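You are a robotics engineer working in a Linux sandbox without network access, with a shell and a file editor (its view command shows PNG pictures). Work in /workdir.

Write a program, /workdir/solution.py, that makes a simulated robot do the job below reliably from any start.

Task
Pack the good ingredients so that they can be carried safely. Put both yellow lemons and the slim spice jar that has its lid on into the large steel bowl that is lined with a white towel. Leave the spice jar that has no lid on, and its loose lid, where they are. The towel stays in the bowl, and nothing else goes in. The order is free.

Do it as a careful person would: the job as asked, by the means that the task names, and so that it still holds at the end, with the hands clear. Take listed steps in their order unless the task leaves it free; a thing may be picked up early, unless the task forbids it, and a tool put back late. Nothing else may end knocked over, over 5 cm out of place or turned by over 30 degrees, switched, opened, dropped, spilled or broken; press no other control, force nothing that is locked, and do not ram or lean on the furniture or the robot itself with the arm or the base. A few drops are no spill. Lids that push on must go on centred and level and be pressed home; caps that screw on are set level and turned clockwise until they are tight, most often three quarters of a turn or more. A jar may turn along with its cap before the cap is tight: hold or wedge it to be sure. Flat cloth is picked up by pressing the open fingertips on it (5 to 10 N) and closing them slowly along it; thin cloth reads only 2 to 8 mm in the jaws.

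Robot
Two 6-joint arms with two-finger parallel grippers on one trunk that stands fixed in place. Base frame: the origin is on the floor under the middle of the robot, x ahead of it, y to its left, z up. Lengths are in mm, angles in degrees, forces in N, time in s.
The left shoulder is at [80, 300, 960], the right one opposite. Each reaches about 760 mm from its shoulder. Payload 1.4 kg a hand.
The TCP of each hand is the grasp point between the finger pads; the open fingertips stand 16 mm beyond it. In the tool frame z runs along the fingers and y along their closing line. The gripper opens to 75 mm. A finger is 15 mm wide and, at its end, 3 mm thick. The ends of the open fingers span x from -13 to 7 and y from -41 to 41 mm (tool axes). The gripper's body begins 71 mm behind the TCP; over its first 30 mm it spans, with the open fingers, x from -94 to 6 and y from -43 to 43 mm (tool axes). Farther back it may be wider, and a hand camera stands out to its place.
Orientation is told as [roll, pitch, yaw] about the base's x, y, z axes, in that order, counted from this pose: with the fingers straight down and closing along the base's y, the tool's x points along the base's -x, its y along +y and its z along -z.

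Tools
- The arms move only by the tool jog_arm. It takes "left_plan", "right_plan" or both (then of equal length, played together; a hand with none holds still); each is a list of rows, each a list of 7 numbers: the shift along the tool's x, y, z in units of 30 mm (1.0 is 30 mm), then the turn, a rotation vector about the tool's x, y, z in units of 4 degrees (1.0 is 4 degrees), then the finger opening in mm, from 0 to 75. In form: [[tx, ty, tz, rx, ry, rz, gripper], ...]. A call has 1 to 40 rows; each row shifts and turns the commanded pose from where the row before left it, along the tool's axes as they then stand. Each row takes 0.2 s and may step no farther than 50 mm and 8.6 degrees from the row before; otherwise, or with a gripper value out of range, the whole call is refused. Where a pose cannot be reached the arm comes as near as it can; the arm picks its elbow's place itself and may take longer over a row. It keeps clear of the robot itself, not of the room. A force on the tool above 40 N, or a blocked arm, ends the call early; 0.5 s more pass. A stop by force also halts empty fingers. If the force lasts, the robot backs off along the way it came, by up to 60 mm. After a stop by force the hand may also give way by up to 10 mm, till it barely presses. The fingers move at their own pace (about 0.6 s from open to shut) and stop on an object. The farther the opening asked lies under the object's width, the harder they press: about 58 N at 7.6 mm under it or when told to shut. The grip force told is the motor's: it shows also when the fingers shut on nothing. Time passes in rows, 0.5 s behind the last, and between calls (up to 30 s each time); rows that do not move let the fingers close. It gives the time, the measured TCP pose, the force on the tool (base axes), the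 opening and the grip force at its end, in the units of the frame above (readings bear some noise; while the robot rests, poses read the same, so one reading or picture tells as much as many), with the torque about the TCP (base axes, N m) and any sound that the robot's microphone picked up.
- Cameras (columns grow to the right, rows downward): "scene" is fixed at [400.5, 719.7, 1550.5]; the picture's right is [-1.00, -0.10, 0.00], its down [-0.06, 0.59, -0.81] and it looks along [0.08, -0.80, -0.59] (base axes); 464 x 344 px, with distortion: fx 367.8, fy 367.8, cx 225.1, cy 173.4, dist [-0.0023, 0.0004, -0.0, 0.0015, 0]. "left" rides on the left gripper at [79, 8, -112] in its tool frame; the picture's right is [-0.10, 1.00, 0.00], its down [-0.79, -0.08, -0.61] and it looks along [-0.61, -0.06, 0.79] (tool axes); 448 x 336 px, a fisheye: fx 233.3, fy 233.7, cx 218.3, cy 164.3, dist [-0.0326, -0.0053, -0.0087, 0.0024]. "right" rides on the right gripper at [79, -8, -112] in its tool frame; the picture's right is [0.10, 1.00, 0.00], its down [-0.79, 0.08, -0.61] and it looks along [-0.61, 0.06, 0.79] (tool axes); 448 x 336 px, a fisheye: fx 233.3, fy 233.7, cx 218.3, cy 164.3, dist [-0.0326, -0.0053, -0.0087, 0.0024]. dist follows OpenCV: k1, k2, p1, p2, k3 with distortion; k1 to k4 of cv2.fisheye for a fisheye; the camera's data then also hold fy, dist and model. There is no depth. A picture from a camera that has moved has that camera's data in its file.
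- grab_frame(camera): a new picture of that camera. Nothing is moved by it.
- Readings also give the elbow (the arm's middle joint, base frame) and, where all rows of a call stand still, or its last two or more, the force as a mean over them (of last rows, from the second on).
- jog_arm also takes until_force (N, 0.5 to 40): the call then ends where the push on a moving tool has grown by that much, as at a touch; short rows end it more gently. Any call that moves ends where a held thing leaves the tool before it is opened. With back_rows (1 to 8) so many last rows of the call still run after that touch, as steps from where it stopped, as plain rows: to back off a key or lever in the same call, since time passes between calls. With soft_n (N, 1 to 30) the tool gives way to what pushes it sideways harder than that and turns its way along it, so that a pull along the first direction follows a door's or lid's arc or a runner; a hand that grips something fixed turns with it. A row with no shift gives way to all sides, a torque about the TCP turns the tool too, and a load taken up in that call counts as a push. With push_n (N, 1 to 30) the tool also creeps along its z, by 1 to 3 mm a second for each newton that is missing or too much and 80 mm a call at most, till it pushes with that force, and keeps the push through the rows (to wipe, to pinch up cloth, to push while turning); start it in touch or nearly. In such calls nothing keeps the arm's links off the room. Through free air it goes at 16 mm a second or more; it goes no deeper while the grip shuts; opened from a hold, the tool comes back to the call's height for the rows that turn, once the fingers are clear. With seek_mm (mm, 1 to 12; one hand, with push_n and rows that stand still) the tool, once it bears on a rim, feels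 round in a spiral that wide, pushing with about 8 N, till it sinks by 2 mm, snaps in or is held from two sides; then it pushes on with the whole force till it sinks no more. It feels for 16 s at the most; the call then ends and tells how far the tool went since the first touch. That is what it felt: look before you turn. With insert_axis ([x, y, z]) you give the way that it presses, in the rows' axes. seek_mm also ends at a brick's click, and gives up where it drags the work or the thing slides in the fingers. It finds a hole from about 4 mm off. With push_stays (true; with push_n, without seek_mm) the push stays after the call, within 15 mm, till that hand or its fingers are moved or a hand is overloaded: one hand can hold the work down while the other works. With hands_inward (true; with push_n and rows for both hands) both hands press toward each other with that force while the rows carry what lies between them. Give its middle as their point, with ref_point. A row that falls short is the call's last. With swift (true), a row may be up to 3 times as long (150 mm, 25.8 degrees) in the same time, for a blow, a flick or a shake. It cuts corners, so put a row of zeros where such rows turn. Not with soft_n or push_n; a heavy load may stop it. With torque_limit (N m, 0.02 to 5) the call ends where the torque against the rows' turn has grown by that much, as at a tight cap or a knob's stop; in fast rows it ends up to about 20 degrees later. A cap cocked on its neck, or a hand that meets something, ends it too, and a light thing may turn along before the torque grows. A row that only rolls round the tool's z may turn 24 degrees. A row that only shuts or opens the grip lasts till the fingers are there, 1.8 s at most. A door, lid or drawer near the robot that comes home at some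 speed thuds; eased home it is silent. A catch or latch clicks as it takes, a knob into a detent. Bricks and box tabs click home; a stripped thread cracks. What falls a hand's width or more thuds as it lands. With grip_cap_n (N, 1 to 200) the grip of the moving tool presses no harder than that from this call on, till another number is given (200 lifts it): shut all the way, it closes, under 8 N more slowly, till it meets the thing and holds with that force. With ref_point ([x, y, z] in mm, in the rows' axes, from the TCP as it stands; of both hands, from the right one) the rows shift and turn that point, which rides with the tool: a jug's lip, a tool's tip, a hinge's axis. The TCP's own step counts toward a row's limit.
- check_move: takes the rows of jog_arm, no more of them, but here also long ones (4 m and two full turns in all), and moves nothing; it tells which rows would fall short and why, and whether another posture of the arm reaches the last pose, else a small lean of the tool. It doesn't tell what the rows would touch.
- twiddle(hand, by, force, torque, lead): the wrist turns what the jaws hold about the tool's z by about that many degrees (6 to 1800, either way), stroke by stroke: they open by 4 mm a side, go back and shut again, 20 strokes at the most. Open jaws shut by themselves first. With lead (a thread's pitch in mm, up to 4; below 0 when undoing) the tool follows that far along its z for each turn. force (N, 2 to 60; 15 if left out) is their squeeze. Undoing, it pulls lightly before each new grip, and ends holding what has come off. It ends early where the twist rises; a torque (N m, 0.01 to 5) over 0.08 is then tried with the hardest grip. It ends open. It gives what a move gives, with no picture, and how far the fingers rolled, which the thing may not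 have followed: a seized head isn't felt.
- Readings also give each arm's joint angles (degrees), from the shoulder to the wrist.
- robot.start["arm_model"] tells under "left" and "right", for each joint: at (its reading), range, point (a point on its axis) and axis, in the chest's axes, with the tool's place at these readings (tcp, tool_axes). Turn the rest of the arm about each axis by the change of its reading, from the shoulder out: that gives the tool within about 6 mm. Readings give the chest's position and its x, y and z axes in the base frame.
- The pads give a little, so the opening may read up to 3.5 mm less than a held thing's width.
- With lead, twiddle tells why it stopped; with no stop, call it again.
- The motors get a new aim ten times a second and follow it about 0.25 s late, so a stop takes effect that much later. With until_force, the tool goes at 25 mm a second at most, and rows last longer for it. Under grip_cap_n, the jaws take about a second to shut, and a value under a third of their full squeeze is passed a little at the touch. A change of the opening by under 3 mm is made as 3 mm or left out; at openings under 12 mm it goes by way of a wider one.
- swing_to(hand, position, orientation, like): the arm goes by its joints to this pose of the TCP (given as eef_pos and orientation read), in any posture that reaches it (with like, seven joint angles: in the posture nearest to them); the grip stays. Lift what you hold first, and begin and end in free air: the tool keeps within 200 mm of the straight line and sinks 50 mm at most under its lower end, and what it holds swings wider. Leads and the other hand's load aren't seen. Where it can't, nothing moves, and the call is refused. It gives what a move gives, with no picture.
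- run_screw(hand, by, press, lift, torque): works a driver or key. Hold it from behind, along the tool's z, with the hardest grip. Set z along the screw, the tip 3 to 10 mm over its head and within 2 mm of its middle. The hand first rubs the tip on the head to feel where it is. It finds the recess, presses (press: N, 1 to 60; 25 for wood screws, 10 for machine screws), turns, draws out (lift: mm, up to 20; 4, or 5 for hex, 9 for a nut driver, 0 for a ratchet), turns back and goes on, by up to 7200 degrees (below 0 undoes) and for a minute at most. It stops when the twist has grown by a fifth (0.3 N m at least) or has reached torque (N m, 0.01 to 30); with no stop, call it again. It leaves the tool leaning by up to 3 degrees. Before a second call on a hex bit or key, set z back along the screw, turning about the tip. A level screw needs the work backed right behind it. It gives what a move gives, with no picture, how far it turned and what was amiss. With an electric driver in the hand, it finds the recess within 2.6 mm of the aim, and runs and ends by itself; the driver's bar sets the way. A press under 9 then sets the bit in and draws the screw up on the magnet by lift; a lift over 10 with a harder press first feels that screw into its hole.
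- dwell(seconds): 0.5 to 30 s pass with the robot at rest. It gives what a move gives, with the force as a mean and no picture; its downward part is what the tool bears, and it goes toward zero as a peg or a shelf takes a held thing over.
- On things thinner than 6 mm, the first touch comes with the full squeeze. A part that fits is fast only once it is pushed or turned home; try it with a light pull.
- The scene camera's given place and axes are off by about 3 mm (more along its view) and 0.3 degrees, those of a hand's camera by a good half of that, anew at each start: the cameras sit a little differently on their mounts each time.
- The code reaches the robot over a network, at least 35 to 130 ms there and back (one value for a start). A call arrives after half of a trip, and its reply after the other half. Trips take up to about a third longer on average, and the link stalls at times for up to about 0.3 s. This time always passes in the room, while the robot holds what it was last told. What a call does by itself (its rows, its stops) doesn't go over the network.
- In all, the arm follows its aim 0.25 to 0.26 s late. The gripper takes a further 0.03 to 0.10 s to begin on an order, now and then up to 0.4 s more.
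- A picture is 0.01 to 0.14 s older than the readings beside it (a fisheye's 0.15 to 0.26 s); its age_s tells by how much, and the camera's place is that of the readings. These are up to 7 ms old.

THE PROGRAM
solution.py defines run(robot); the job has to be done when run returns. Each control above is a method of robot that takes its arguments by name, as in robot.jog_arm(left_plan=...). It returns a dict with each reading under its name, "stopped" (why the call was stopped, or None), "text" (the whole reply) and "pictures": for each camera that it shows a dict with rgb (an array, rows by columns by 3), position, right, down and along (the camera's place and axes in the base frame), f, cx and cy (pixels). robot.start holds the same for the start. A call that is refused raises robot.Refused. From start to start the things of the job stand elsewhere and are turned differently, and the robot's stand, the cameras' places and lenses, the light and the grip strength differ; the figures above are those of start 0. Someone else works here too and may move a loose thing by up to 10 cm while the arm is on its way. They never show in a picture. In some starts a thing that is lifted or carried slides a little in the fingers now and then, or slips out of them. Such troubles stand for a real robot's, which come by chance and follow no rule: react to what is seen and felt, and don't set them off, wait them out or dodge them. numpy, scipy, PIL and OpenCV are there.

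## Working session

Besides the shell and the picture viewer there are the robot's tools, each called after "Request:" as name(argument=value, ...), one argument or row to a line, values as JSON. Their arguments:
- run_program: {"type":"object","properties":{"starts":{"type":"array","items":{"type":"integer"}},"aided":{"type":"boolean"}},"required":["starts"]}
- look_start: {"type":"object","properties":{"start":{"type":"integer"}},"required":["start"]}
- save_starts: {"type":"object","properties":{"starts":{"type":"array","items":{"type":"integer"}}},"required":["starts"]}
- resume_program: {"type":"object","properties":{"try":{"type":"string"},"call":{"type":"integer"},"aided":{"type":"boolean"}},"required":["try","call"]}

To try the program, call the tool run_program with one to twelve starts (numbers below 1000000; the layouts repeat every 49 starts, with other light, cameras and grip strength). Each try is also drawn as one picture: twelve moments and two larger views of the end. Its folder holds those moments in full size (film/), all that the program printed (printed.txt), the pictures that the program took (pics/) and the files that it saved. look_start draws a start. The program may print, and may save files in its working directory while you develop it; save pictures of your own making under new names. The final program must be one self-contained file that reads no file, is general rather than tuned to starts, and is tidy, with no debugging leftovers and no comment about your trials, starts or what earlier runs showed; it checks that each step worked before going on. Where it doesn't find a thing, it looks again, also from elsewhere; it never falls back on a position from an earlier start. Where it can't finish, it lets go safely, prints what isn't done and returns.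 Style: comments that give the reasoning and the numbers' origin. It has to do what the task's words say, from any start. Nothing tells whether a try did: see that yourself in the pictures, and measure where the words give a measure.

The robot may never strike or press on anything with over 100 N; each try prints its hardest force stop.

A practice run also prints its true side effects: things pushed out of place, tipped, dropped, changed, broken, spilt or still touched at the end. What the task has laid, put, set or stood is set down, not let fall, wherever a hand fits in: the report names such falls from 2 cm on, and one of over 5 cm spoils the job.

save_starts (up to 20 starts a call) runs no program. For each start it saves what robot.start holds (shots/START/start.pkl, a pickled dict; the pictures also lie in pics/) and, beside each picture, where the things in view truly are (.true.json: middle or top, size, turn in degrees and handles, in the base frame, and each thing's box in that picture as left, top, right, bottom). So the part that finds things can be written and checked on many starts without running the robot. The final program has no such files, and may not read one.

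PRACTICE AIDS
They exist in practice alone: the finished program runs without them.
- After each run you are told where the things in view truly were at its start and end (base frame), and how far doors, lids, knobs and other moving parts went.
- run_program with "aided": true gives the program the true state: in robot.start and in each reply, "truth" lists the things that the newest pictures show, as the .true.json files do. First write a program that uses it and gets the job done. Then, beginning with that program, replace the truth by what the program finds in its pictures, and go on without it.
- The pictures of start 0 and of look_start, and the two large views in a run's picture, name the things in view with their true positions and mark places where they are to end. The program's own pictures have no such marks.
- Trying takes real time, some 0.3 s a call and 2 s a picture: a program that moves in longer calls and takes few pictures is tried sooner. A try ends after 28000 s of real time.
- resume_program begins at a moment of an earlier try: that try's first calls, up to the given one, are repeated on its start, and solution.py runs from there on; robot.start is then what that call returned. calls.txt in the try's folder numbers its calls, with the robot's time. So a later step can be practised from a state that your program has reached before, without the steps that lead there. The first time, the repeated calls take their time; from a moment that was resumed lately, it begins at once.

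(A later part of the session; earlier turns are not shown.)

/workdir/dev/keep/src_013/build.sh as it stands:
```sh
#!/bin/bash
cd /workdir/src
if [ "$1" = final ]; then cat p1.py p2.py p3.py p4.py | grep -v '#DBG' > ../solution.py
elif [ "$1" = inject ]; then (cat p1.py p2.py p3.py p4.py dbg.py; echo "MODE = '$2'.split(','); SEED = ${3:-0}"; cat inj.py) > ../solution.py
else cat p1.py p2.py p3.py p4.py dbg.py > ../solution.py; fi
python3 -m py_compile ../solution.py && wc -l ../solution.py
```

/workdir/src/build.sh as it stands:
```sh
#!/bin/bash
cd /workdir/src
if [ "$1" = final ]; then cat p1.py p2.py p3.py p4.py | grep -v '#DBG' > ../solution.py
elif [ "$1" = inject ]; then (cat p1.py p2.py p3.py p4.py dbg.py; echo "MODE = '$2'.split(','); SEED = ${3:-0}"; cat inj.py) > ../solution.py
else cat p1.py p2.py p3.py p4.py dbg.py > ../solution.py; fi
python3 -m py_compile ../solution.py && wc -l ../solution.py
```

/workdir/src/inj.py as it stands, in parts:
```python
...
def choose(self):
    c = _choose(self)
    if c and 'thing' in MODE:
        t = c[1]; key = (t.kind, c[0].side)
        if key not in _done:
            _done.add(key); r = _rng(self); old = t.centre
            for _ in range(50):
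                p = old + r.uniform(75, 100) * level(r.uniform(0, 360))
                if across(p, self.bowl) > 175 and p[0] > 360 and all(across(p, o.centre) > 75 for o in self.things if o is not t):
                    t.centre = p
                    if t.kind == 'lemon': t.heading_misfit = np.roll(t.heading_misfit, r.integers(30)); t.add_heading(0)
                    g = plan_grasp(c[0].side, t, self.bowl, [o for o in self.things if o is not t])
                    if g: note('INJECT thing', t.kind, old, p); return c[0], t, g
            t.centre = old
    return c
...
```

```bash
cd /workdir; cat src/p4.py
```

```text
# ---------------------------------------------------------------- moving

# What the opening reads on each thing, from its narrowest to its widest; the pads give 3.5.
HELD_WIDTH = {"lemon": (44, 72), "jar": (33, 50)}


class Setback(Exception):
    """A step did not work; the job goes on with a fresh look."""


class Arm:
    """One arm. `load` is what it holds, as a Thing in the tool frame."""

    def __init__(self, robot, side):
        self.robot, self.side = robot, side
        self.grip, self.load = OPEN, None
        self.source = None  # the pose in which the load was taken
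        self.read(robot.start)

    def read(self, reply):
        turned = Rotation.from_euler("xyz", reply[self.side + "_orientation"], degrees=True)
        self.pose = Pose(np.array(reply[self.side + "_eef_pos"]), turned.as_matrix() @ FINGERS_DOWN)
        self.opening = reply[self.side + "_opening"]

    def take(self, thing):
        tcp, axes = self.pose
        self.load = thing.moved(-axes.T @ tcp, axes.T)
        self.load.centre[1] = 0  # the fingers have centred it

    def holds(self):
        least, most = HELD_WIDTH[self.load.kind]
        return least < self.opening < most

    def balls(self):
        hand = hand_balls(OPEN)
        return hand if self.load is None else np.vstack([hand, self.load.balls()])

    def play(self, rows, **options):
        for first in range(0, len(rows), 40):
            plan = [[*map(float, row), float(self.grip)] for row in rows[first:first + 40]]
            reply = self.robot.jog_arm(**{self.side + "_plan": plan}, **options)
            self.read(reply)
            if reply["stopped"]:
                raise Setback(f"the {self.side} arm was stopped: {reply['stopped']}")

    def move(self, poses, step=30.0):
        """Goes through the poses with all joints moving evenly, `step` mm a row at most."""
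        rows, last = [], self.pose
        for pose in poses:
            start, end = (joints_for(self.side, *p)[0] for p in (last, pose))
            count = 1 + int(max(np.linalg.norm(pose.tcp - last.tcp) / step,
                                np.abs(end - start).max() / 6))
            for share in np.arange(1, count + 1) / count:
                goal = chain(self.side, start + share * (end - start))
                shift = last.axes.T @ (goal.tcp - last.tcp)
                twist = Rotation.from_matrix(last.axes.T @ goal.axes).as_rotvec(degrees=True)
                parts = 1 + int(max(np.linalg.norm(shift) / 45, np.linalg.norm(twist) / 8))
                for k in range(parts):
                    done = Rotation.from_rotvec(twist * k / parts, degrees=True).as_matrix()
                    rows.append([*(done.T @ shift / parts / 30), *(twist / parts / 4)])
                last = goal
        self.play(rows)

    def reach(self, poses, tolerance, step=30.0):
        """Like move, then makes up for what the joints' friction has swallowed."""
        self.move(poses, step)
        for _ in range(4):
            if (np.linalg.norm(poses[-1].tcp - self.pose.tcp) < tolerance
                    and angle_between(poses[-1].axes, self.pose.axes) < 1 + tolerance / 3):
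                break
            self.move(poses[-1:], min(step, 10))
        note("reach", self.side, _, poses[-1].tcp, self.pose.tcp - poses[-1].tcp, angle_between(poses[-1].axes, self.pose.axes))  #DBG

    def fingers(self, opening, **options):
        self.grip = opening
        self.play([[0] * 6] * 2, **options)

    def way_up(self, pose):
        """Poses from this one up to carrying height."""
        heights = np.linspace(lowest(self.balls(), *pose), CARRY_Z, 5)[1:]
        return [above(self.side, pose, self.balls(), height) for height in heights]

    def rise(self):
        if lowest(self.balls(), *self.pose) < CARRY_Z - 12:
            self.reach(self.way_up(self.pose), 12, step=20)
        if lowest(self.balls(), *self.pose) < CARRY_Z - 25:
            raise Setback(f"the {self.side} hand did not come up")

    def travel(self, pose, tolerance):
        """Up, across above everything on the counter, and down to the pose."""
        self.rise()
        down = self.way_up(pose)[::-1]
        start, end = (joints_for(self.side, *p)[0] for p in (self.pose, down[0]))
        count = 1 + int(np.abs(end - start).max() / 20)
        over = [above(self.side, chain(self.side, start + k / count * (end - start)),
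                      self.balls(), CARRY_Z) for k in range(1, count)]
        if lowest(self.balls(), *pose) > CARRY_Z - 12:
            self.reach(over + [pose], tolerance)
        else:
            self.reach(over + down[:1], 15)
            self.reach(down[1:] + [pose], tolerance, step=20)

    def lower(self, expected, lowest_z):
        """Sinks until something bears the hand or the TCP is down at lowest_z. The force reading
        is too rough for a light bowl, but the soft arm falls behind its command at a touch, by
        2 mm for each newton. With one joint moving, the free lag wavers by up to 6 mm; so above
        the expected height it takes twice that, which also nudges a lemon out of the way."""
        self.move([swung(self.side, self.pose, -40)], step=15)  # takes up the shoulder's play
        lag = [0.0]
        while self.pose.tcp[2] > lowest_z + 2:
            goal = swung(self.side, self.pose, -7)
            self.move([goal])
            lag.append(lag[-1] + self.pose.tcp[2] - goal.tcp[2])
            if lag[-1] - np.median(lag[-11:]) > (12 if self.pose.tcp[2] > expected + 6 else 6.5):
                break
        note("lower", self.side, self.pose.tcp, expected, lowest_z, np.array(lag))  #DBG


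# ---------------------------------------------------------------- the job

GRIP_FORCE = {"lemon": 35.0, "jar": 50.0}  # many times their weight, and leaves no mark
CLEAR_SLIDE = {"lemon": 10, "jar": 20}  # less than this may be the camera's error
# Stand-offs at which the camera aims anew. Nearer than 50 the hand shades the jar's lid.
LOOKS = {"lemon": (STAND_OFF, 50, 22), "jar": (STAND_OFF, 50)}
# Where a hand looks over the counter from: x, y outward, z, heading outward, lean. The first
# is also where it waits, out of the other's way; the rest see behind fingers and bowl.
VIEWPOINTS = [(330, 320, 1125, -5, 30), (450, 250, 1150, -10, 36), (400, 400, 1130, 25, 30),
              (330, 260, 1085, -15, 21)]
ROUNDS = 14  # three things, with room for second tries and for searching


def viewpoint(side, number):
    x, y, z, heading, lean = VIEWPOINTS[number]
    return Pose(np.array([x, SIGN[side] * y, z], float), tool_axes(SIGN[side] * heading, lean, 0))


class Job:
    def __init__(self, robot):
        self.robot = robot
        self.arms = {side: Arm(robot, side) for side in SIGN}
        self.wood = {}  # each camera's colour of the counter, from its first wide view
        self.bowl = None
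        self.things = []  # on the counter
        self.packed = []  # let go of or seen in the bowl, taken from the rim's middle
        # How many of each kind were seen in the bowl: at the last look, and at any look.
        self.seen, self.confirmed = Counter(), Counter()
        self.failures = []  # grasp poses that came to nothing
        self.searches = 0  # viewpoints tried since something was last found

    def look(self, camera):
        # A fisheye's picture is a quarter second old, and the arm has only just come to rest.
        time.sleep(0.2)
        picture = self.robot.grab_frame(camera=camera)["pictures"][camera]
        view = View(picture, camera != "scene", self.wood.get(camera))
        self.wood[camera] = view.wood
        for side, arm in self.arms.items():
            if camera in (side, "scene"):
                hand = hand_balls(arm.opening)
                view.hide(hand[hand[:, 2] > -95] if camera == side else hand, arm.pose)
                if arm.load is not None:
                    view.hide(arm.load.balls(), arm.pose)
        return view

    def find_bowl(self, views):
        """Notes where the bowl stands and tells whether that is news. The fixed camera is the
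        truest, so it comes first; but no look from afar is as true as one from over the bowl."""
        for view in views:
            guess = locate_bowl(view, np.array([SHARED_X, 0, RIM_Z]), SHARED_SPAN)
            fit = fit_rim(view, view.position, guess, sighted=view.on_hand)
            note("bowl", fit and fit.bowl, DBG_Y[:2])  #DBG
            if fit:
                news = self.bowl is None or across(fit.bowl, self.bowl) > 2 * view.doubt(fit.bowl)
                self.bowl = fit.bowl if news else self.bowl
                return news
        if self.bowl is None:
            raise Setback("the bowl is not in sight")
        return False

    def go_home(self):
        for side, arm in self.arms.items():
            if np.linalg.norm(arm.pose.tcp - viewpoint(side, 0).tcp) > 20:
                arm.rise()
                arm.grip = OPEN
                arm.travel(viewpoint(side, 0), 15)

    def survey(self, number):
        """Finds the bowl and what is on the counter, with the hands at this viewpoint."""
        views = [self.look("scene")]
        for side, arm in self.arms.items():
            if number:
                arm.travel(viewpoint(side, number), 15)
            views.append(self.look(side))
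        self.go_home()
        self.find_bowl(views)
        self.things = find_on_counter(views, self.bowl)
        note("survey", number, *[(t.kind, t.centre, t.axis, round(t.doubt)) for t in self.things])  #DBG

    def failures_at(self, thing):
        return [pose for pose in self.failures if across(pose.tcp, thing.centre) < 40]

    def choose(self):
        """The arm, thing and grasp to go on with, or None."""
        options = []
        for thing in self.things:
            failed = self.failures_at(thing)
            # Even if the bowl seems to hold all of its kind, it is worth one close look.
            if thing.kind not in WANTED or (failed and self.seen[thing.kind] == WANTED[thing.kind]):
                continue
            # More than 60 over the middle, an arm would run into the hand that waits there.
            grasps = [(plan_grasp(side, thing, self.bowl, self.things, failed), arm)
                      for side, arm in self.arms.items() if SIGN[side] * thing.centre[1] > -60]
            grasps = [(grasp, arm) for grasp, arm in grasps if grasp]
            if not grasps:
                continue
            grasp, arm = min(grasps, key=lambda pair: pair[0].cost)
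            # The jar goes first: it is in the way where it stands, and it packs best underneath.
            # Then comes the arm that is farther from the bowl, since it has fewer places to choose.
            rank = (max(grasp.cost, 30) + 80 * len(failed) - 60 * (thing.kind == "jar")
                    - 0.5 * across(self.bowl, shoulder(arm.side)))
            options.append((rank, arm, thing, grasp))
        return min(options, key=lambda option: option[0])[1:] if options else None

    def sight(self, arm, thing):
        """The thing as this hand's camera sees it now, and all else that it sees."""
        view = self.look(arm.side)
        seen = find_on_counter([view], self.bowl)
        note("sight", arm.side, *[(t.kind, t.centre, t.axis, round(t.doubt)) for t in seen])  #DBG
        # Someone may have moved it by 100, and each sighting may be 30 off.
        same = [t for t in seen if t.kind == thing.kind and across(t.centre, thing.centre) < 160]
        seen = [t for t in seen if t not in same]
        if thing.kind == "jar" and thing.axis[2] == 0:
            same = follow_jar(view, thing) or same
            note("follow", *[(t.centre, t.axis, s) for t, s in DBG_FITS])  #DBG
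        if not same:
            raise Setback(f"the {thing.kind} is no longer where it was seen")
        return min(same, key=lambda t: across(t.centre, thing.centre)), seen

    def approach(self, arm, thing, grasp):
        """Brings the open fingers round the thing; returns it as last seen."""
        def backed(distance):
            return Pose(grasp.pose.tcp - distance * grasp.pose.axes[:, 2], grasp.pose.axes)

        stand_offs = LOOKS[thing.kind] + (0,)
        surveyed = [other for other in self.things if other is not thing]
        arm.travel(backed(STAND_OFF), 6)
        stage, last, corrections = 0, thing, 0
        for _ in range(14):
            now, seen = self.sight(arm, last)
            others = surveyed + [new for new in seen if not any(map(new.overlaps, surveyed))]
            # Up to 35 mm are the hand's own error; more means that the thing has been moved.
            moved = (np.linalg.norm(now.centre - last.centre) > (35 if last is thing else 22)
                     or (now.kind == "jar" and now.axis @ last.axis < 0.85))
            if now.kind == "lemon" and not moved:
                now.add_heading(0.6 * last.heading_misfit)
            last, settled = now, grasp.pose.axes
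            grasp = plan_grasp(arm.side, now, self.bowl, others, self.failures_at(thing),
                               None if moved else settled)
            note("grasp", stage, moved, DBG_PLAN, now.axis)  #DBG
            if grasp is None:
                raise Setback(f"the {arm.side} hand has no clear way to the {thing.kind}")
            if moved or angle_between(grasp.pose.axes, settled) > (35 if stage == 0 else 12):
                arm.travel(backed(STAND_OFF), 6)
                stage = 0
                continue
            # The open fingers have 9 mm to spare on each side of a lemon.
            aside = abs((arm.pose.tcp - grasp.pose.tcp) @ grasp.pose.axes[:, 1])
            if aside > (18 if stage == 0 else 5) and corrections < 3:
                corrections += 1
            else:
                stage += 1
            arm.reach([backed(stand_offs[stage])], 3, step=10)
            if stand_offs[stage] == 0:
                return now
        raise Setback(f"the hand did not get round the {thing.kind}")

    def pick(self, arm, thing, grasp):
        try:
            arm.take(self.approach(arm, thing, grasp))
            arm.source = arm.pose
            arm.fingers(0, grip_cap_n=GRIP_FORCE[thing.kind])
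            note("closed", arm.opening)  #DBG
            if not arm.holds():
                raise Setback(f"the {arm.side} hand has missed the {thing.kind}")
        except Setback:
            self.failures.append(grasp.pose)
            raise
        arm.rise()
        if self.has_slid(arm, self.look(arm.side)):
            arm.rise()

    def has_slid(self, arm, view):
        """Checks the load by the opening and by eye, and notes its new place if it has slid."""
        if not arm.holds():
            raise Setback(f"the {arm.load.kind} has left the {arm.side} hand")
        held = arm.load.moved(*arm.pose)
        seen = jar_in_hand(view, held, arm.pose) if held.kind == "jar" else lemon_in_hand(view, held)
        note("in hand", arm.opening, arm.pose.axes.T @ (seen.centre - held.centre), DBG_FITS[:1] if held.kind == "jar" else "")  #DBG
        if np.linalg.norm(seen.centre - held.centre) < CLEAR_SLIDE[held.kind]:
            return False
        arm.take(seen)
        return True

    def aim(self, arm, release, fit):
        """Hovers over the release pose as this hand's camera sees the bowl, until two looks agree.
        Returns the last fit of the rim (None if it didn't show) and whether they did."""
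        goal = as_read(fit, release.tcp, release.axes)
        for attempt in range(4):
            hover = goal
            while lowest(arm.balls(), *hover) < CARRY_Z:
                hover = swung(arm.side, hover, 5)
            arm.travel(hover, 4)
            view = self.look(arm.side)
            if self.has_slid(arm, view):
                return fit, False
            fit = find_rim(view, arm.pose.tcp, fit.bowl)
            note("aim", fit and (fit.bowl, Rotation.from_matrix(fit.tilt).as_rotvec(degrees=True), fit.rise), DBG_Y[:2])  #DBG
            if fit is None:
                break
            before, goal = goal, as_read(fit, release.tcp, release.axes)
            if not reachable(arm.side, *goal, spare=-4):
                break
            if attempt and across(goal.tcp, before.tcp) < 4 + attempt:
                return fit, True
        return fit, False

    def place(self, arm):
        """Sets the load down in the bowl and draws the hand out; tells whether it did."""
        blocked, fit = [], None
        opening = min(OPEN, arm.opening + 18)
        for attempt in range(7):
            # Until the camera has told better: a loaded hand hangs about 10 lower than it reads.
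            fit = fit or RimFit(self.bowl, np.eye(3), -10.0)
            release = plan_release(arm.side, arm.load, opening, fit, self.packed, blocked)
            note("release", DBG_PLAN)  #DBG
            if release is None:
                return False
            fit, steady = self.aim(arm, release, fit)
            if fit is None:
                # Either the bowl has been moved, or too little of it shows from there.
                arm.travel(viewpoint(arm.side, 0), 15)
                if not self.find_bowl([self.look("scene"), self.look(arm.side)]):
                    blocked.append(release.load.centre + 30 * UP)
            if not steady:
                continue
            height = as_read(fit, release.tcp, release.axes).tcp[2]
            arm.lower(height, height - release.leeway)
            short = arm.pose.tcp[2] - height
            load = release.load.moved(short * UP)
            if short > 12 and load.centre[2] > -48 and attempt < 5:
                # It bears on something, from which it would roll down. Is there a lower place?
                blocked.append(load.centre)
                other = plan_release(arm.side, arm.load, opening, fit, self.packed, blocked)
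                note("short", short, load.centre, DBG_PLAN)  #DBG
                if other and other.load.centre[2] < load.centre[2] - 10:
                    arm.rise()
                    continue
            if load.centre[2] > -5:
                raise Setback(f"the {load.kind} did not get below the rim")
            self.bowl = fit.bowl
            self.packed.append(load)
            self.let_go(arm, opening)
            return True
        return False

    def let_go(self, arm, opening):
        """Opens and slides the fingers out backward, so that the lower one lifts nothing."""
        arm.load = None
        snap(arm.side, "down")  #DBG
        arm.fingers(opening)
        snap(arm.side, "open")  #DBG
        tcp, axes = arm.pose
        # On the turn from down to up, the shoulder's friction swallows the first 15 mm.
        arm.move([Pose(tcp + 15 * UP - WITHDRAW * axes[:, 2], axes)], step=8)
        note("withdrawn", arm.pose.tcp - tcp)  #DBG
        arm.rise()

    def put_back(self, arm):
        """Sets the load down where it came from."""
        arm.travel(Pose(arm.source.tcp + 50 * UP, arm.source.axes), 6)
        arm.lower(arm.source.tcp[2] + 30, arm.source.tcp[2] - 5)
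        self.let_go(arm, OPEN)

    def inspect(self, arm, roll_sign):
        """Looks into the bowl and notes what lies where."""
        pose = plan_lookout(arm.side, self.bowl, roll_sign)
        if pose is None:
            return
        arm.grip = OPEN
        arm.travel(pose, 15)
        fit = find_rim(self.look(arm.side), arm.pose.tcp, self.bowl)
        if fit is None:
            raise Setback("the bowl is no longer where it was seen")
        lemons, lids = find_in_bowl(fit.view, fit.bowl)
        self.seen = Counter(lemon=len(lemons), jar=len(lids)) & WANTED
        self.confirmed |= self.seen
        hidden = [t for t in self.packed if t.kind == "lemon"]
        for lemon in lemons[:len(hidden)]:
            hidden.remove(min(hidden, key=lambda t: across(t.centre, lemon.centre)))
        jars = [t for t in self.packed if t.kind == "jar"][-1:]
        if lids:
            # A jar keeps the heading that it was laid down with; one that fell in points outward.
            axis = unit((jars[0].axis if jars else lids[0]) * [1, 1, 0])
            jars = [Thing("jar", lids[0] - LID_PLACE * axis - 5 * UP, axis)]
        self.packed = lemons + hidden + jars
        note("inspect", fit.bowl, len(lemons), len(lids), *[(t.kind, t.centre + [0, 0, 1000], t.axis) for t in self.packed])  #DBG

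    def recover(self):
        """After a setback: frees a hand that has lost its load, and brings both up."""
        for arm in self.arms.values():
            if arm.load is not None:
                arm.read(self.robot.dwell(seconds=1.0))  # jaws that have lost it are still closing
                if not arm.holds():
                    opening, arm.load = HELD_WIDTH[arm.load.kind][1], None
                    arm.fingers(opening)  # shut, they might pinch the towel
                    arm.rise()
                    self.inspect(arm, SIGN[arm.side])  # it may have fallen in
            arm.rise()

    def missing(self):
        return WANTED - self.confirmed

    def pack(self, arm):
        if self.place(arm):
            roll = joints_for(arm.side, *arm.pose)[0][5]
            self.inspect(arm, -SIGN[arm.side] * np.sign(roll))
        else:
            self.failures.append(arm.source)
            self.put_back(arm)

    def next_step(self):
        """Packs one thing or searches for it; tells whether there is more to do."""
        self.recover()
        for arm in self.arms.values():
            if arm.load is not None:
                self.pack(arm)
                return True
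        if self.searches == len(VIEWPOINTS):
            return False
        self.go_home()
        self.searches += 1
        self.survey(self.searches - 1)
        choice = self.choose()
        if choice:
            self.searches = 0
            self.pick(*choice)
            self.pack(choice[0])
        elif self.missing():
            # What isn't on the counter may have fallen into the bowl, or lie behind something there.
            self.inspect(self.arms[("left", "right")[self.searches % 2]], (-1) ** (self.searches // 2))
        return bool(choice or self.missing())

    def work(self):
        for _ in range(ROUNDS):
            try:
                if not self.next_step():
                    return
            except (Setback, self.robot.Refused) as trouble:
                print(f"Setback: {trouble}")

    def finish(self):
        """Leaves the hands empty and clear, and says how the job stands."""
        try:
            self.recover()
            for arm in self.arms.values():
                if arm.load is not None:
                    self.put_back(arm)
            self.go_home()
        except (Setback, self.robot.Refused) as trouble:
            print(f"The hands may not be clear: {trouble}")
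        missing = ", ".join(f"{count} {kind}" for kind, count in self.missing().items())
        print(f"Not done. Not seen in the bowl: {missing}." if missing
              else "Done: both lemons and the closed jar were seen in the bowl.")


def run(robot):
    job = Job(robot)
    job.work()
    job.finish()
```

```bash
cd /workdir; sed -i 's/\[o for o in self.things if o is not t\])$/self.things, [])/' src/inj.py; grep -n plan_grasp src/inj.py; src/build.sh inject dropjar,droplemon 0; ls runs | tail -12; cat dev/st.py; cat dev/c6.py
```

```text
20:                    g = plan_grasp(c[0].side, t, self.bowl, self.things, [])
1418 ../solution.py
014_start80
019_start1004
019_start495
019_start502
019_start509
019_start514
019_start523
019_start986
019_start999
020_start495
021_start495
022_start495
# short statistics per run: true heights at release and at rest, replans
import sys,glob,re,pickle,numpy as np
H=[]
for g in sys.argv[1:]:
  for r in sorted(glob.glob('/workdir/runs/'+g),key=lambda r:(r.split('_')[0],int(r.split('start')[1]))):
    N=open(r+'/notes.txt').read().split('\n'); L=pickle.load(open(r+'/log.pkl','rb')); s=''
    cnt=lambda w:sum((' '+w+' ') in l and '  T ' not in l for l in N)
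    for i,e in enumerate(L):
        if e['tag']=='down' and e['truth']:
            tcp=np.array(e['read'][e['cam']+'_eef_pos']); th=lambda e:[t for t in e['truth'] or [] if t['name'] in('lemon','oregano jar')]
            t=min(th(e),key=lambda t:np.linalg.norm(t['centre']-tcp)); c=np.array(t['centre'])
            later=[x for x in L[i+1:] if x['tag']=='inspect'][:1] or L[i+1:i+2]
            old=[np.array(u['centre']) for u in th(e) if u is not t]
            us=[u for u in th(later[0]) if u['name']==t['name']]
            u=max(us,key=lambda u:min([np.linalg.norm(u['centre']-o) for o in old]+[200])-0.2*np.linalg.norm(u['centre']-c))
            s+=f" {t['name'][0]}{e['cam'][0].upper()} {c[2]:.0f}-{c[2]-u['centre'][2]:.0f}"; H.append((c[2],c[2]-u['centre'][2],t['name']=='lemon'))
    b=[l for l in N if ' bowl ' in l and '  T ' not in l][:1]
    print(r.split('/')[-1].ljust(14),b and ' '.join(re.findall(r'[-\d.]+',b[0].split('bowl')[1])[:2]).ljust(12),s.ljust(36),'plans',cnt('release'),'short',cnt('short'),'aims',cnt('aim'),'None',sum('aim None' in l for l in N),'sights',cnt('sight'),'reach?',sum('out of reach' in l for l in N))
H=np.array(H)
for k,n in((1,'lemon'),(0,'jar')):
    h=H[H[:,2]==k]; print(n,'height',np.percentile(h[:,0],[50,90,100]).round(),'drop',np.percentile(h[:,1],[50,90,100]).round())
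# things on the counter that changed place between pictures
from v6 import *
for g in sys.argv[1:]:
  for r in sorted(glob.glob('/workdir/runs/'+g)):
    if not glob.glob(r+'/log.pkl'): continue
    L=pickle.load(open(r+'/log.pkl','rb')); known=[]
    for e in L:
        b=true_bowl(L,e) if e.get('n') and L[0]['truth'] else None
        if b is None: break
        for t in e['truth'] or []:
            if 'centre' not in t or t['name'] in('lid','white dish towel'): continue
            c=np.array(t['centre']); key=(t['name'],t['name']=='lemon' and c[1]>b[1])
            if t['name'] in('lemon','oregano jar') and (c[2]>935 or across(c,b)<110): continue
            old=[k for k in known if k[0]==key]
            if old and np.linalg.norm(old[0][1]-c)>7: print(r[-12:],e['n'],e['tag'],t['name'],old[0][1].round(),'->',c.round()); old[0][1]=c
            if not old: known.append([key,c])
```

Request:
run_program(
  starts=[1004,514,495,12,27,33],
  aided=true,
)

```text
start 1004: the program ran to its end; ended at 253 s after 189 calls; force stops 0; side effects: lemon was dropped, not set down; lemon was let fall 17 cm into its place; picture: runs/023_start1004/film.png
truly, at the start (base frame, mm): oregano jar middle [506.0, 197.0, 925.0], turned -112.0 degrees; lemon middle [699.0, 207.0, 903.0]; lemon middle [616.0, -419.0, 903.0]; lid middle [506.0, 197.0, 969.0], turned -112.0 degrees; white dish towel middle [626.0, -51.0, 919.0], its own corners [[582.0, -8.0, 892.0], [597.0, -103.0, 890.0], [688.0, -80.0, 919.0], [675.0, 28.0, 956.0]], 20% lying open; steel mixing bowl middle [630.0, -50.0, 937.0], turned -90.0 degrees; lid middle [750.0, -330.0, 884.0], turned -90.0 degrees; cumin jar middle [770.0, -250.0, 925.0], turned -90.0 degrees
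truly, at the end (base frame, mm): oregano jar middle [647.0, -19.0, 918.0], turned 1.0 degrees; lemon middle [656.0, -106.0, 928.0]; lemon middle [606.0, -46.0, 939.0]; white dish towel middle [593.0, -47.0, 912.0], its own corners [[554.0, 26.0, 951.0], [571.0, -91.0, 899.0], [646.0, -85.0, 882.0], [615.0, 30.0, 929.0]], 18% lying open; steel mixing bowl middle [630.0, -50.0, 937.0], turned -90.0 degrees
Setback: injected drop
Setback: injected drop
Done: both lemons and the closed jar were seen in the bowl.
calls 189 clock 253 pics 44

start 514: the program ran to its end; ended at 286 s after 211 calls; force stops 0; side effects: none; picture: runs/023_start514/film.png
truly, at the start (base frame, mm): oregano jar middle [506.0, 197.0, 925.0], turned -112.0 degrees; lemon middle [699.0, 207.0, 903.0]; lemon middle [616.0, -419.0, 903.0]; lid middle [506.0, 197.0, 969.0], turned -112.0 degrees; white dish towel middle [626.0, -51.0, 919.0], its own corners [[582.0, -8.0, 892.0], [597.0, -103.0, 890.0], [688.0, -80.0, 919.0], [675.0, 28.0, 956.0]], 20% lying open; steel mixing bowl middle [630.0, -50.0, 937.0], turned -90.0 degrees; cumin jar middle [770.0, -250.0, 925.0], turned -90.0 degrees
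truly, at the end (base frame, mm): oregano jar middle [671.0, -75.0, 925.0], turned -6.0 degrees; steel bowl top [630.0, -50.0, 879.0], turned -90.0 degrees; lemon middle [1087.0, 240.0, 907.0]; lemon middle [616.0, 7.0, 927.0]; steel mixing bowl middle [630.0, -50.0, 937.0], turned -90.0 degrees; white dish towel middle [618.0, -52.0, 904.0], its own corners [[581.0, -26.0, 885.0], [597.0, -103.0, 889.0], [687.0, -82.0, 892.0], [630.0, 37.0, 919.0]], 21% lying open
Setback: injected drop
Setback: injected drop
Not done. Not seen in the bowl: 1 lemon.
calls 211 clock 286 pics 56

start 495: the program ran to its end; ended at 231 s after 137 calls; force stops 0; side effects: none; picture: runs/023_start495/film.png
truly, at the start (base frame, mm): oregano jar middle [457.0, 303.0, 925.0], turned 35.0 degrees; steel bowl top [530.0, 50.0, 879.0], turned -90.0 degrees; lemon middle [613.0, 245.0, 903.0]; lemon middle [393.0, -218.0, 903.0]; lid middle [457.0, 303.0, 969.0], turned 35.0 degrees; lid middle [650.0, -230.0, 884.0], turned -90.0 degrees; white dish towel middle [526.0, 49.0, 919.0], its own corners [[482.0, 92.0, 892.0], [497.0, -3.0, 890.0], [588.0, 20.0, 919.0], [575.0, 128.0, 956.0]], 20% lying open; steel mixing bowl middle [530.0, 50.0, 937.0], turned -90.0 degrees; cumin jar middle [670.0, -150.0, 925.0], turned -90.0 degrees
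truly, at the end (base frame, mm): oregano jar middle [525.0, 60.0, 916.0], turned 144.0 degrees; lemon middle [554.0, -9.0, 932.0]; lemon middle [756.0, -1.0, 903.0]; lid middle [543.0, 100.0, 924.0], turned 144.0 degrees; steel mixing bowl middle [530.0, 50.0, 937.0], turned -90.0 degrees; white dish towel middle [523.0, 60.0, 908.0], its own corners [[485.0, 94.0, 892.0], [484.0, -2.0, 898.0], [595.0, 22.0, 902.0], [541.0, 136.0, 920.0]], 21% lying open; lid middle [650.0, -230.0, 884.0], turned -90.0 degrees; cumin jar middle [670.0, -150.0, 925.0], turned -90.0 degrees
Setback: injected drop
Setback: injected drop
Not done. Not seen in the bowl: 1 lemon.
calls 137 clock 231 pics 43

start 12: the program ran to its end; ended at 221 s after 144 calls; force stops 1, the hardest at 40 N; side effects: spice/cap on the floor; spice broken; spilled 37 ml or g; spice/cap was pushed out of place; something was spilt; picture: runs/023_start12/film.png
truly, at the start (base frame, mm): oregano jar middle [442.0, 191.0, 925.0], turned -148.0 degrees; lemon middle [582.0, 215.0, 903.0]; lemon middle [521.0, -319.0, 903.0]; lid middle [442.0, 191.0, 969.0], turned -148.0 degrees; white dish towel middle [576.0, -1.0, 919.0], its own corners [[532.0, 42.0, 892.0], [547.0, -53.0, 890.0], [638.0, -30.0, 919.0], [625.0, 78.0, 956.0]], 20% lying open; steel mixing bowl middle [580.0, 0.0, 937.0], turned -90.0 degrees; cumin jar middle [720.0, -200.0, 925.0], turned -90.0 degrees
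truly, at the end (base frame, mm): oregano jar middle [5482.0, -48954.0, -59993.0], turned 22.0 degrees; lemon middle [623.0, 28.0, 924.0]; lemon middle [952.0, -469.0, 903.0]; lid middle [700.0, -280.0, 884.0], turned -90.0 degrees; steel mixing bowl middle [580.0, 1.0, 937.0], turned -90.0 degrees; white dish towel middle [570.0, -2.0, 910.0], its own corners [[531.0, 41.0, 894.0], [549.0, -55.0, 892.0], [641.0, -36.0, 908.0], [592.0, 78.0, 922.0]], 21% lying open
Setback: injected drop
Setback: injected drop
Setback: the left arm was stopped: stopped in row 1 (left hand): the force on the tool passed its limit at 40 N (the readings are from after the stop); the commanded pose is now the measured one
Not done. Not seen in the bowl: 1 lemon, 1 jar.
calls 144 clock 221 pics 43

start 27: the program ran to its end; ended at 445 s after 305 calls; force stops 1, the hardest at 40 N; side effects: spice tipped; spice was pushed out of place; spice was to be left alone; picture: runs/023_start27/film.png
truly, at the start (base frame, mm): oregano jar middle [437.0, 297.0, 925.0], turned -67.0 degrees; lemon middle [538.0, 290.0, 903.0]; lemon middle [575.0, -271.0, 903.0]; lid middle [437.0, 297.0, 969.0], turned -67.0 degrees; white dish towel middle [526.0, -1.0, 919.0], its own corners [[482.0, 42.0, 892.0], [497.0, -53.0, 890.0], [588.0, -30.0, 919.0], [575.0, 78.0, 956.0]], 20% lying open; lid middle [650.0, -280.0, 884.0], turned -90.0 degrees; steel mixing bowl middle [530.0, 0.0, 937.0], turned -90.0 degrees; cumin jar middle [670.0, -200.0, 925.0], turned -90.0 degrees
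truly, at the end (base frame, mm): oregano jar middle [517.0, -49.0, 929.0], turned 94.0 degrees; steel bowl top [522.0, 6.0, 879.0], turned -87.0 degrees; lemon middle [542.0, 16.0, 925.0]; lemon middle [466.0, 40.0, 938.0]; lid middle [650.0, -280.0, 884.0], turned -90.0 degrees; lid middle [562.0, -46.0, 929.0], turned 94.0 degrees; steel mixing bowl middle [522.0, 6.0, 937.0], turned -87.0 degrees; white dish towel middle [522.0, 7.0, 900.0], its own corners [[485.0, 46.0, 881.0], [491.0, -45.0, 886.0], [587.0, -27.0, 903.0], [536.0, 87.0, 938.0]], 21% lying open; cumin jar middle [719.0, -255.0, 897.0], turned -137.0 degrees
Setback: injected drop
Setback: injected drop
Setback: the right arm was stopped: stopped in row 3 (right hand): the arm was blocked (hand on something outside); the commanded pose is now the measured one
Setback: the right arm was stopped: stopped in row 6 (right hand): the arm was blocked (hand on something outside); the commanded pose is now the measured one
Setback: the right arm was stopped: stopped in row 6 (right hand): the arm was blocked (hand on something outside); the commanded pose is now the measured one
Setback: the right arm was stopped: stopped in row 3 (right hand): the arm was blocked (hand on something outside); the commanded pose is now the measured one
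Setback: the right arm was stopped: stopped in row 4 (right hand): the arm was blocked (hand on something outside); the commanded pose is now the measured one
Setback: the right arm was stopped: stopped in row 6 (right hand): the arm was blocked (hand on something outside); the commanded pose is now the measured one
Setback: the right hand has no clear way to the lemon
Setback: the right arm was stopped: stopped in row 12 (right hand): the force on the tool passed its limit at 40 N (the readings are from after the stop); the commanded pose is now the measured one
Done: both lemons and the closed jar were seen in the bowl.
calls 305 clock 445 pics 76

start 33: the program ran to its end; ended at 247 s after 139 calls; force stops 0; side effects: lemon was dropped, not set down; lemon was let fall 16 cm into its place; picture: runs/023_start33/film.png
truly, at the start (base frame, mm): oregano jar middle [498.0, 347.0, 925.0], turned -76.0 degrees; steel bowl top [580.0, 0.0, 879.0], turned -90.0 degrees; lemon middle [557.0, 250.0, 903.0]; lemon middle [457.0, -207.0, 903.0]; lid middle [498.0, 347.0, 969.0], turned -76.0 degrees; lid middle [700.0, -280.0, 884.0], turned -90.0 degrees; white dish towel middle [576.0, -1.0, 919.0], its own corners [[532.0, 42.0, 892.0], [547.0, -53.0, 890.0], [638.0, -30.0, 919.0], [625.0, 78.0, 956.0]], 20% lying open; steel mixing bowl middle [580.0, 0.0, 937.0], turned -90.0 degrees; cumin jar middle [720.0, -200.0, 925.0], turned -90.0 degrees
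truly, at the end (base frame, mm): oregano jar middle [828.0, 68.0, 896.0], turned 141.0 degrees; steel bowl top [580.0, 3.0, 879.0], turned -89.0 degrees; lemon middle [580.0, -27.0, 924.0]; lemon middle [588.0, 50.0, 917.0]; lid middle [700.0, -280.0, 884.0], turned -90.0 degrees; steel mixing bowl middle [580.0, 3.0, 937.0], turned -89.0 degrees
Setback: injected drop
Setback: injected drop
Not done. Not seen in the bowl: 1 jar.
calls 139 clock 247 pics 43
```

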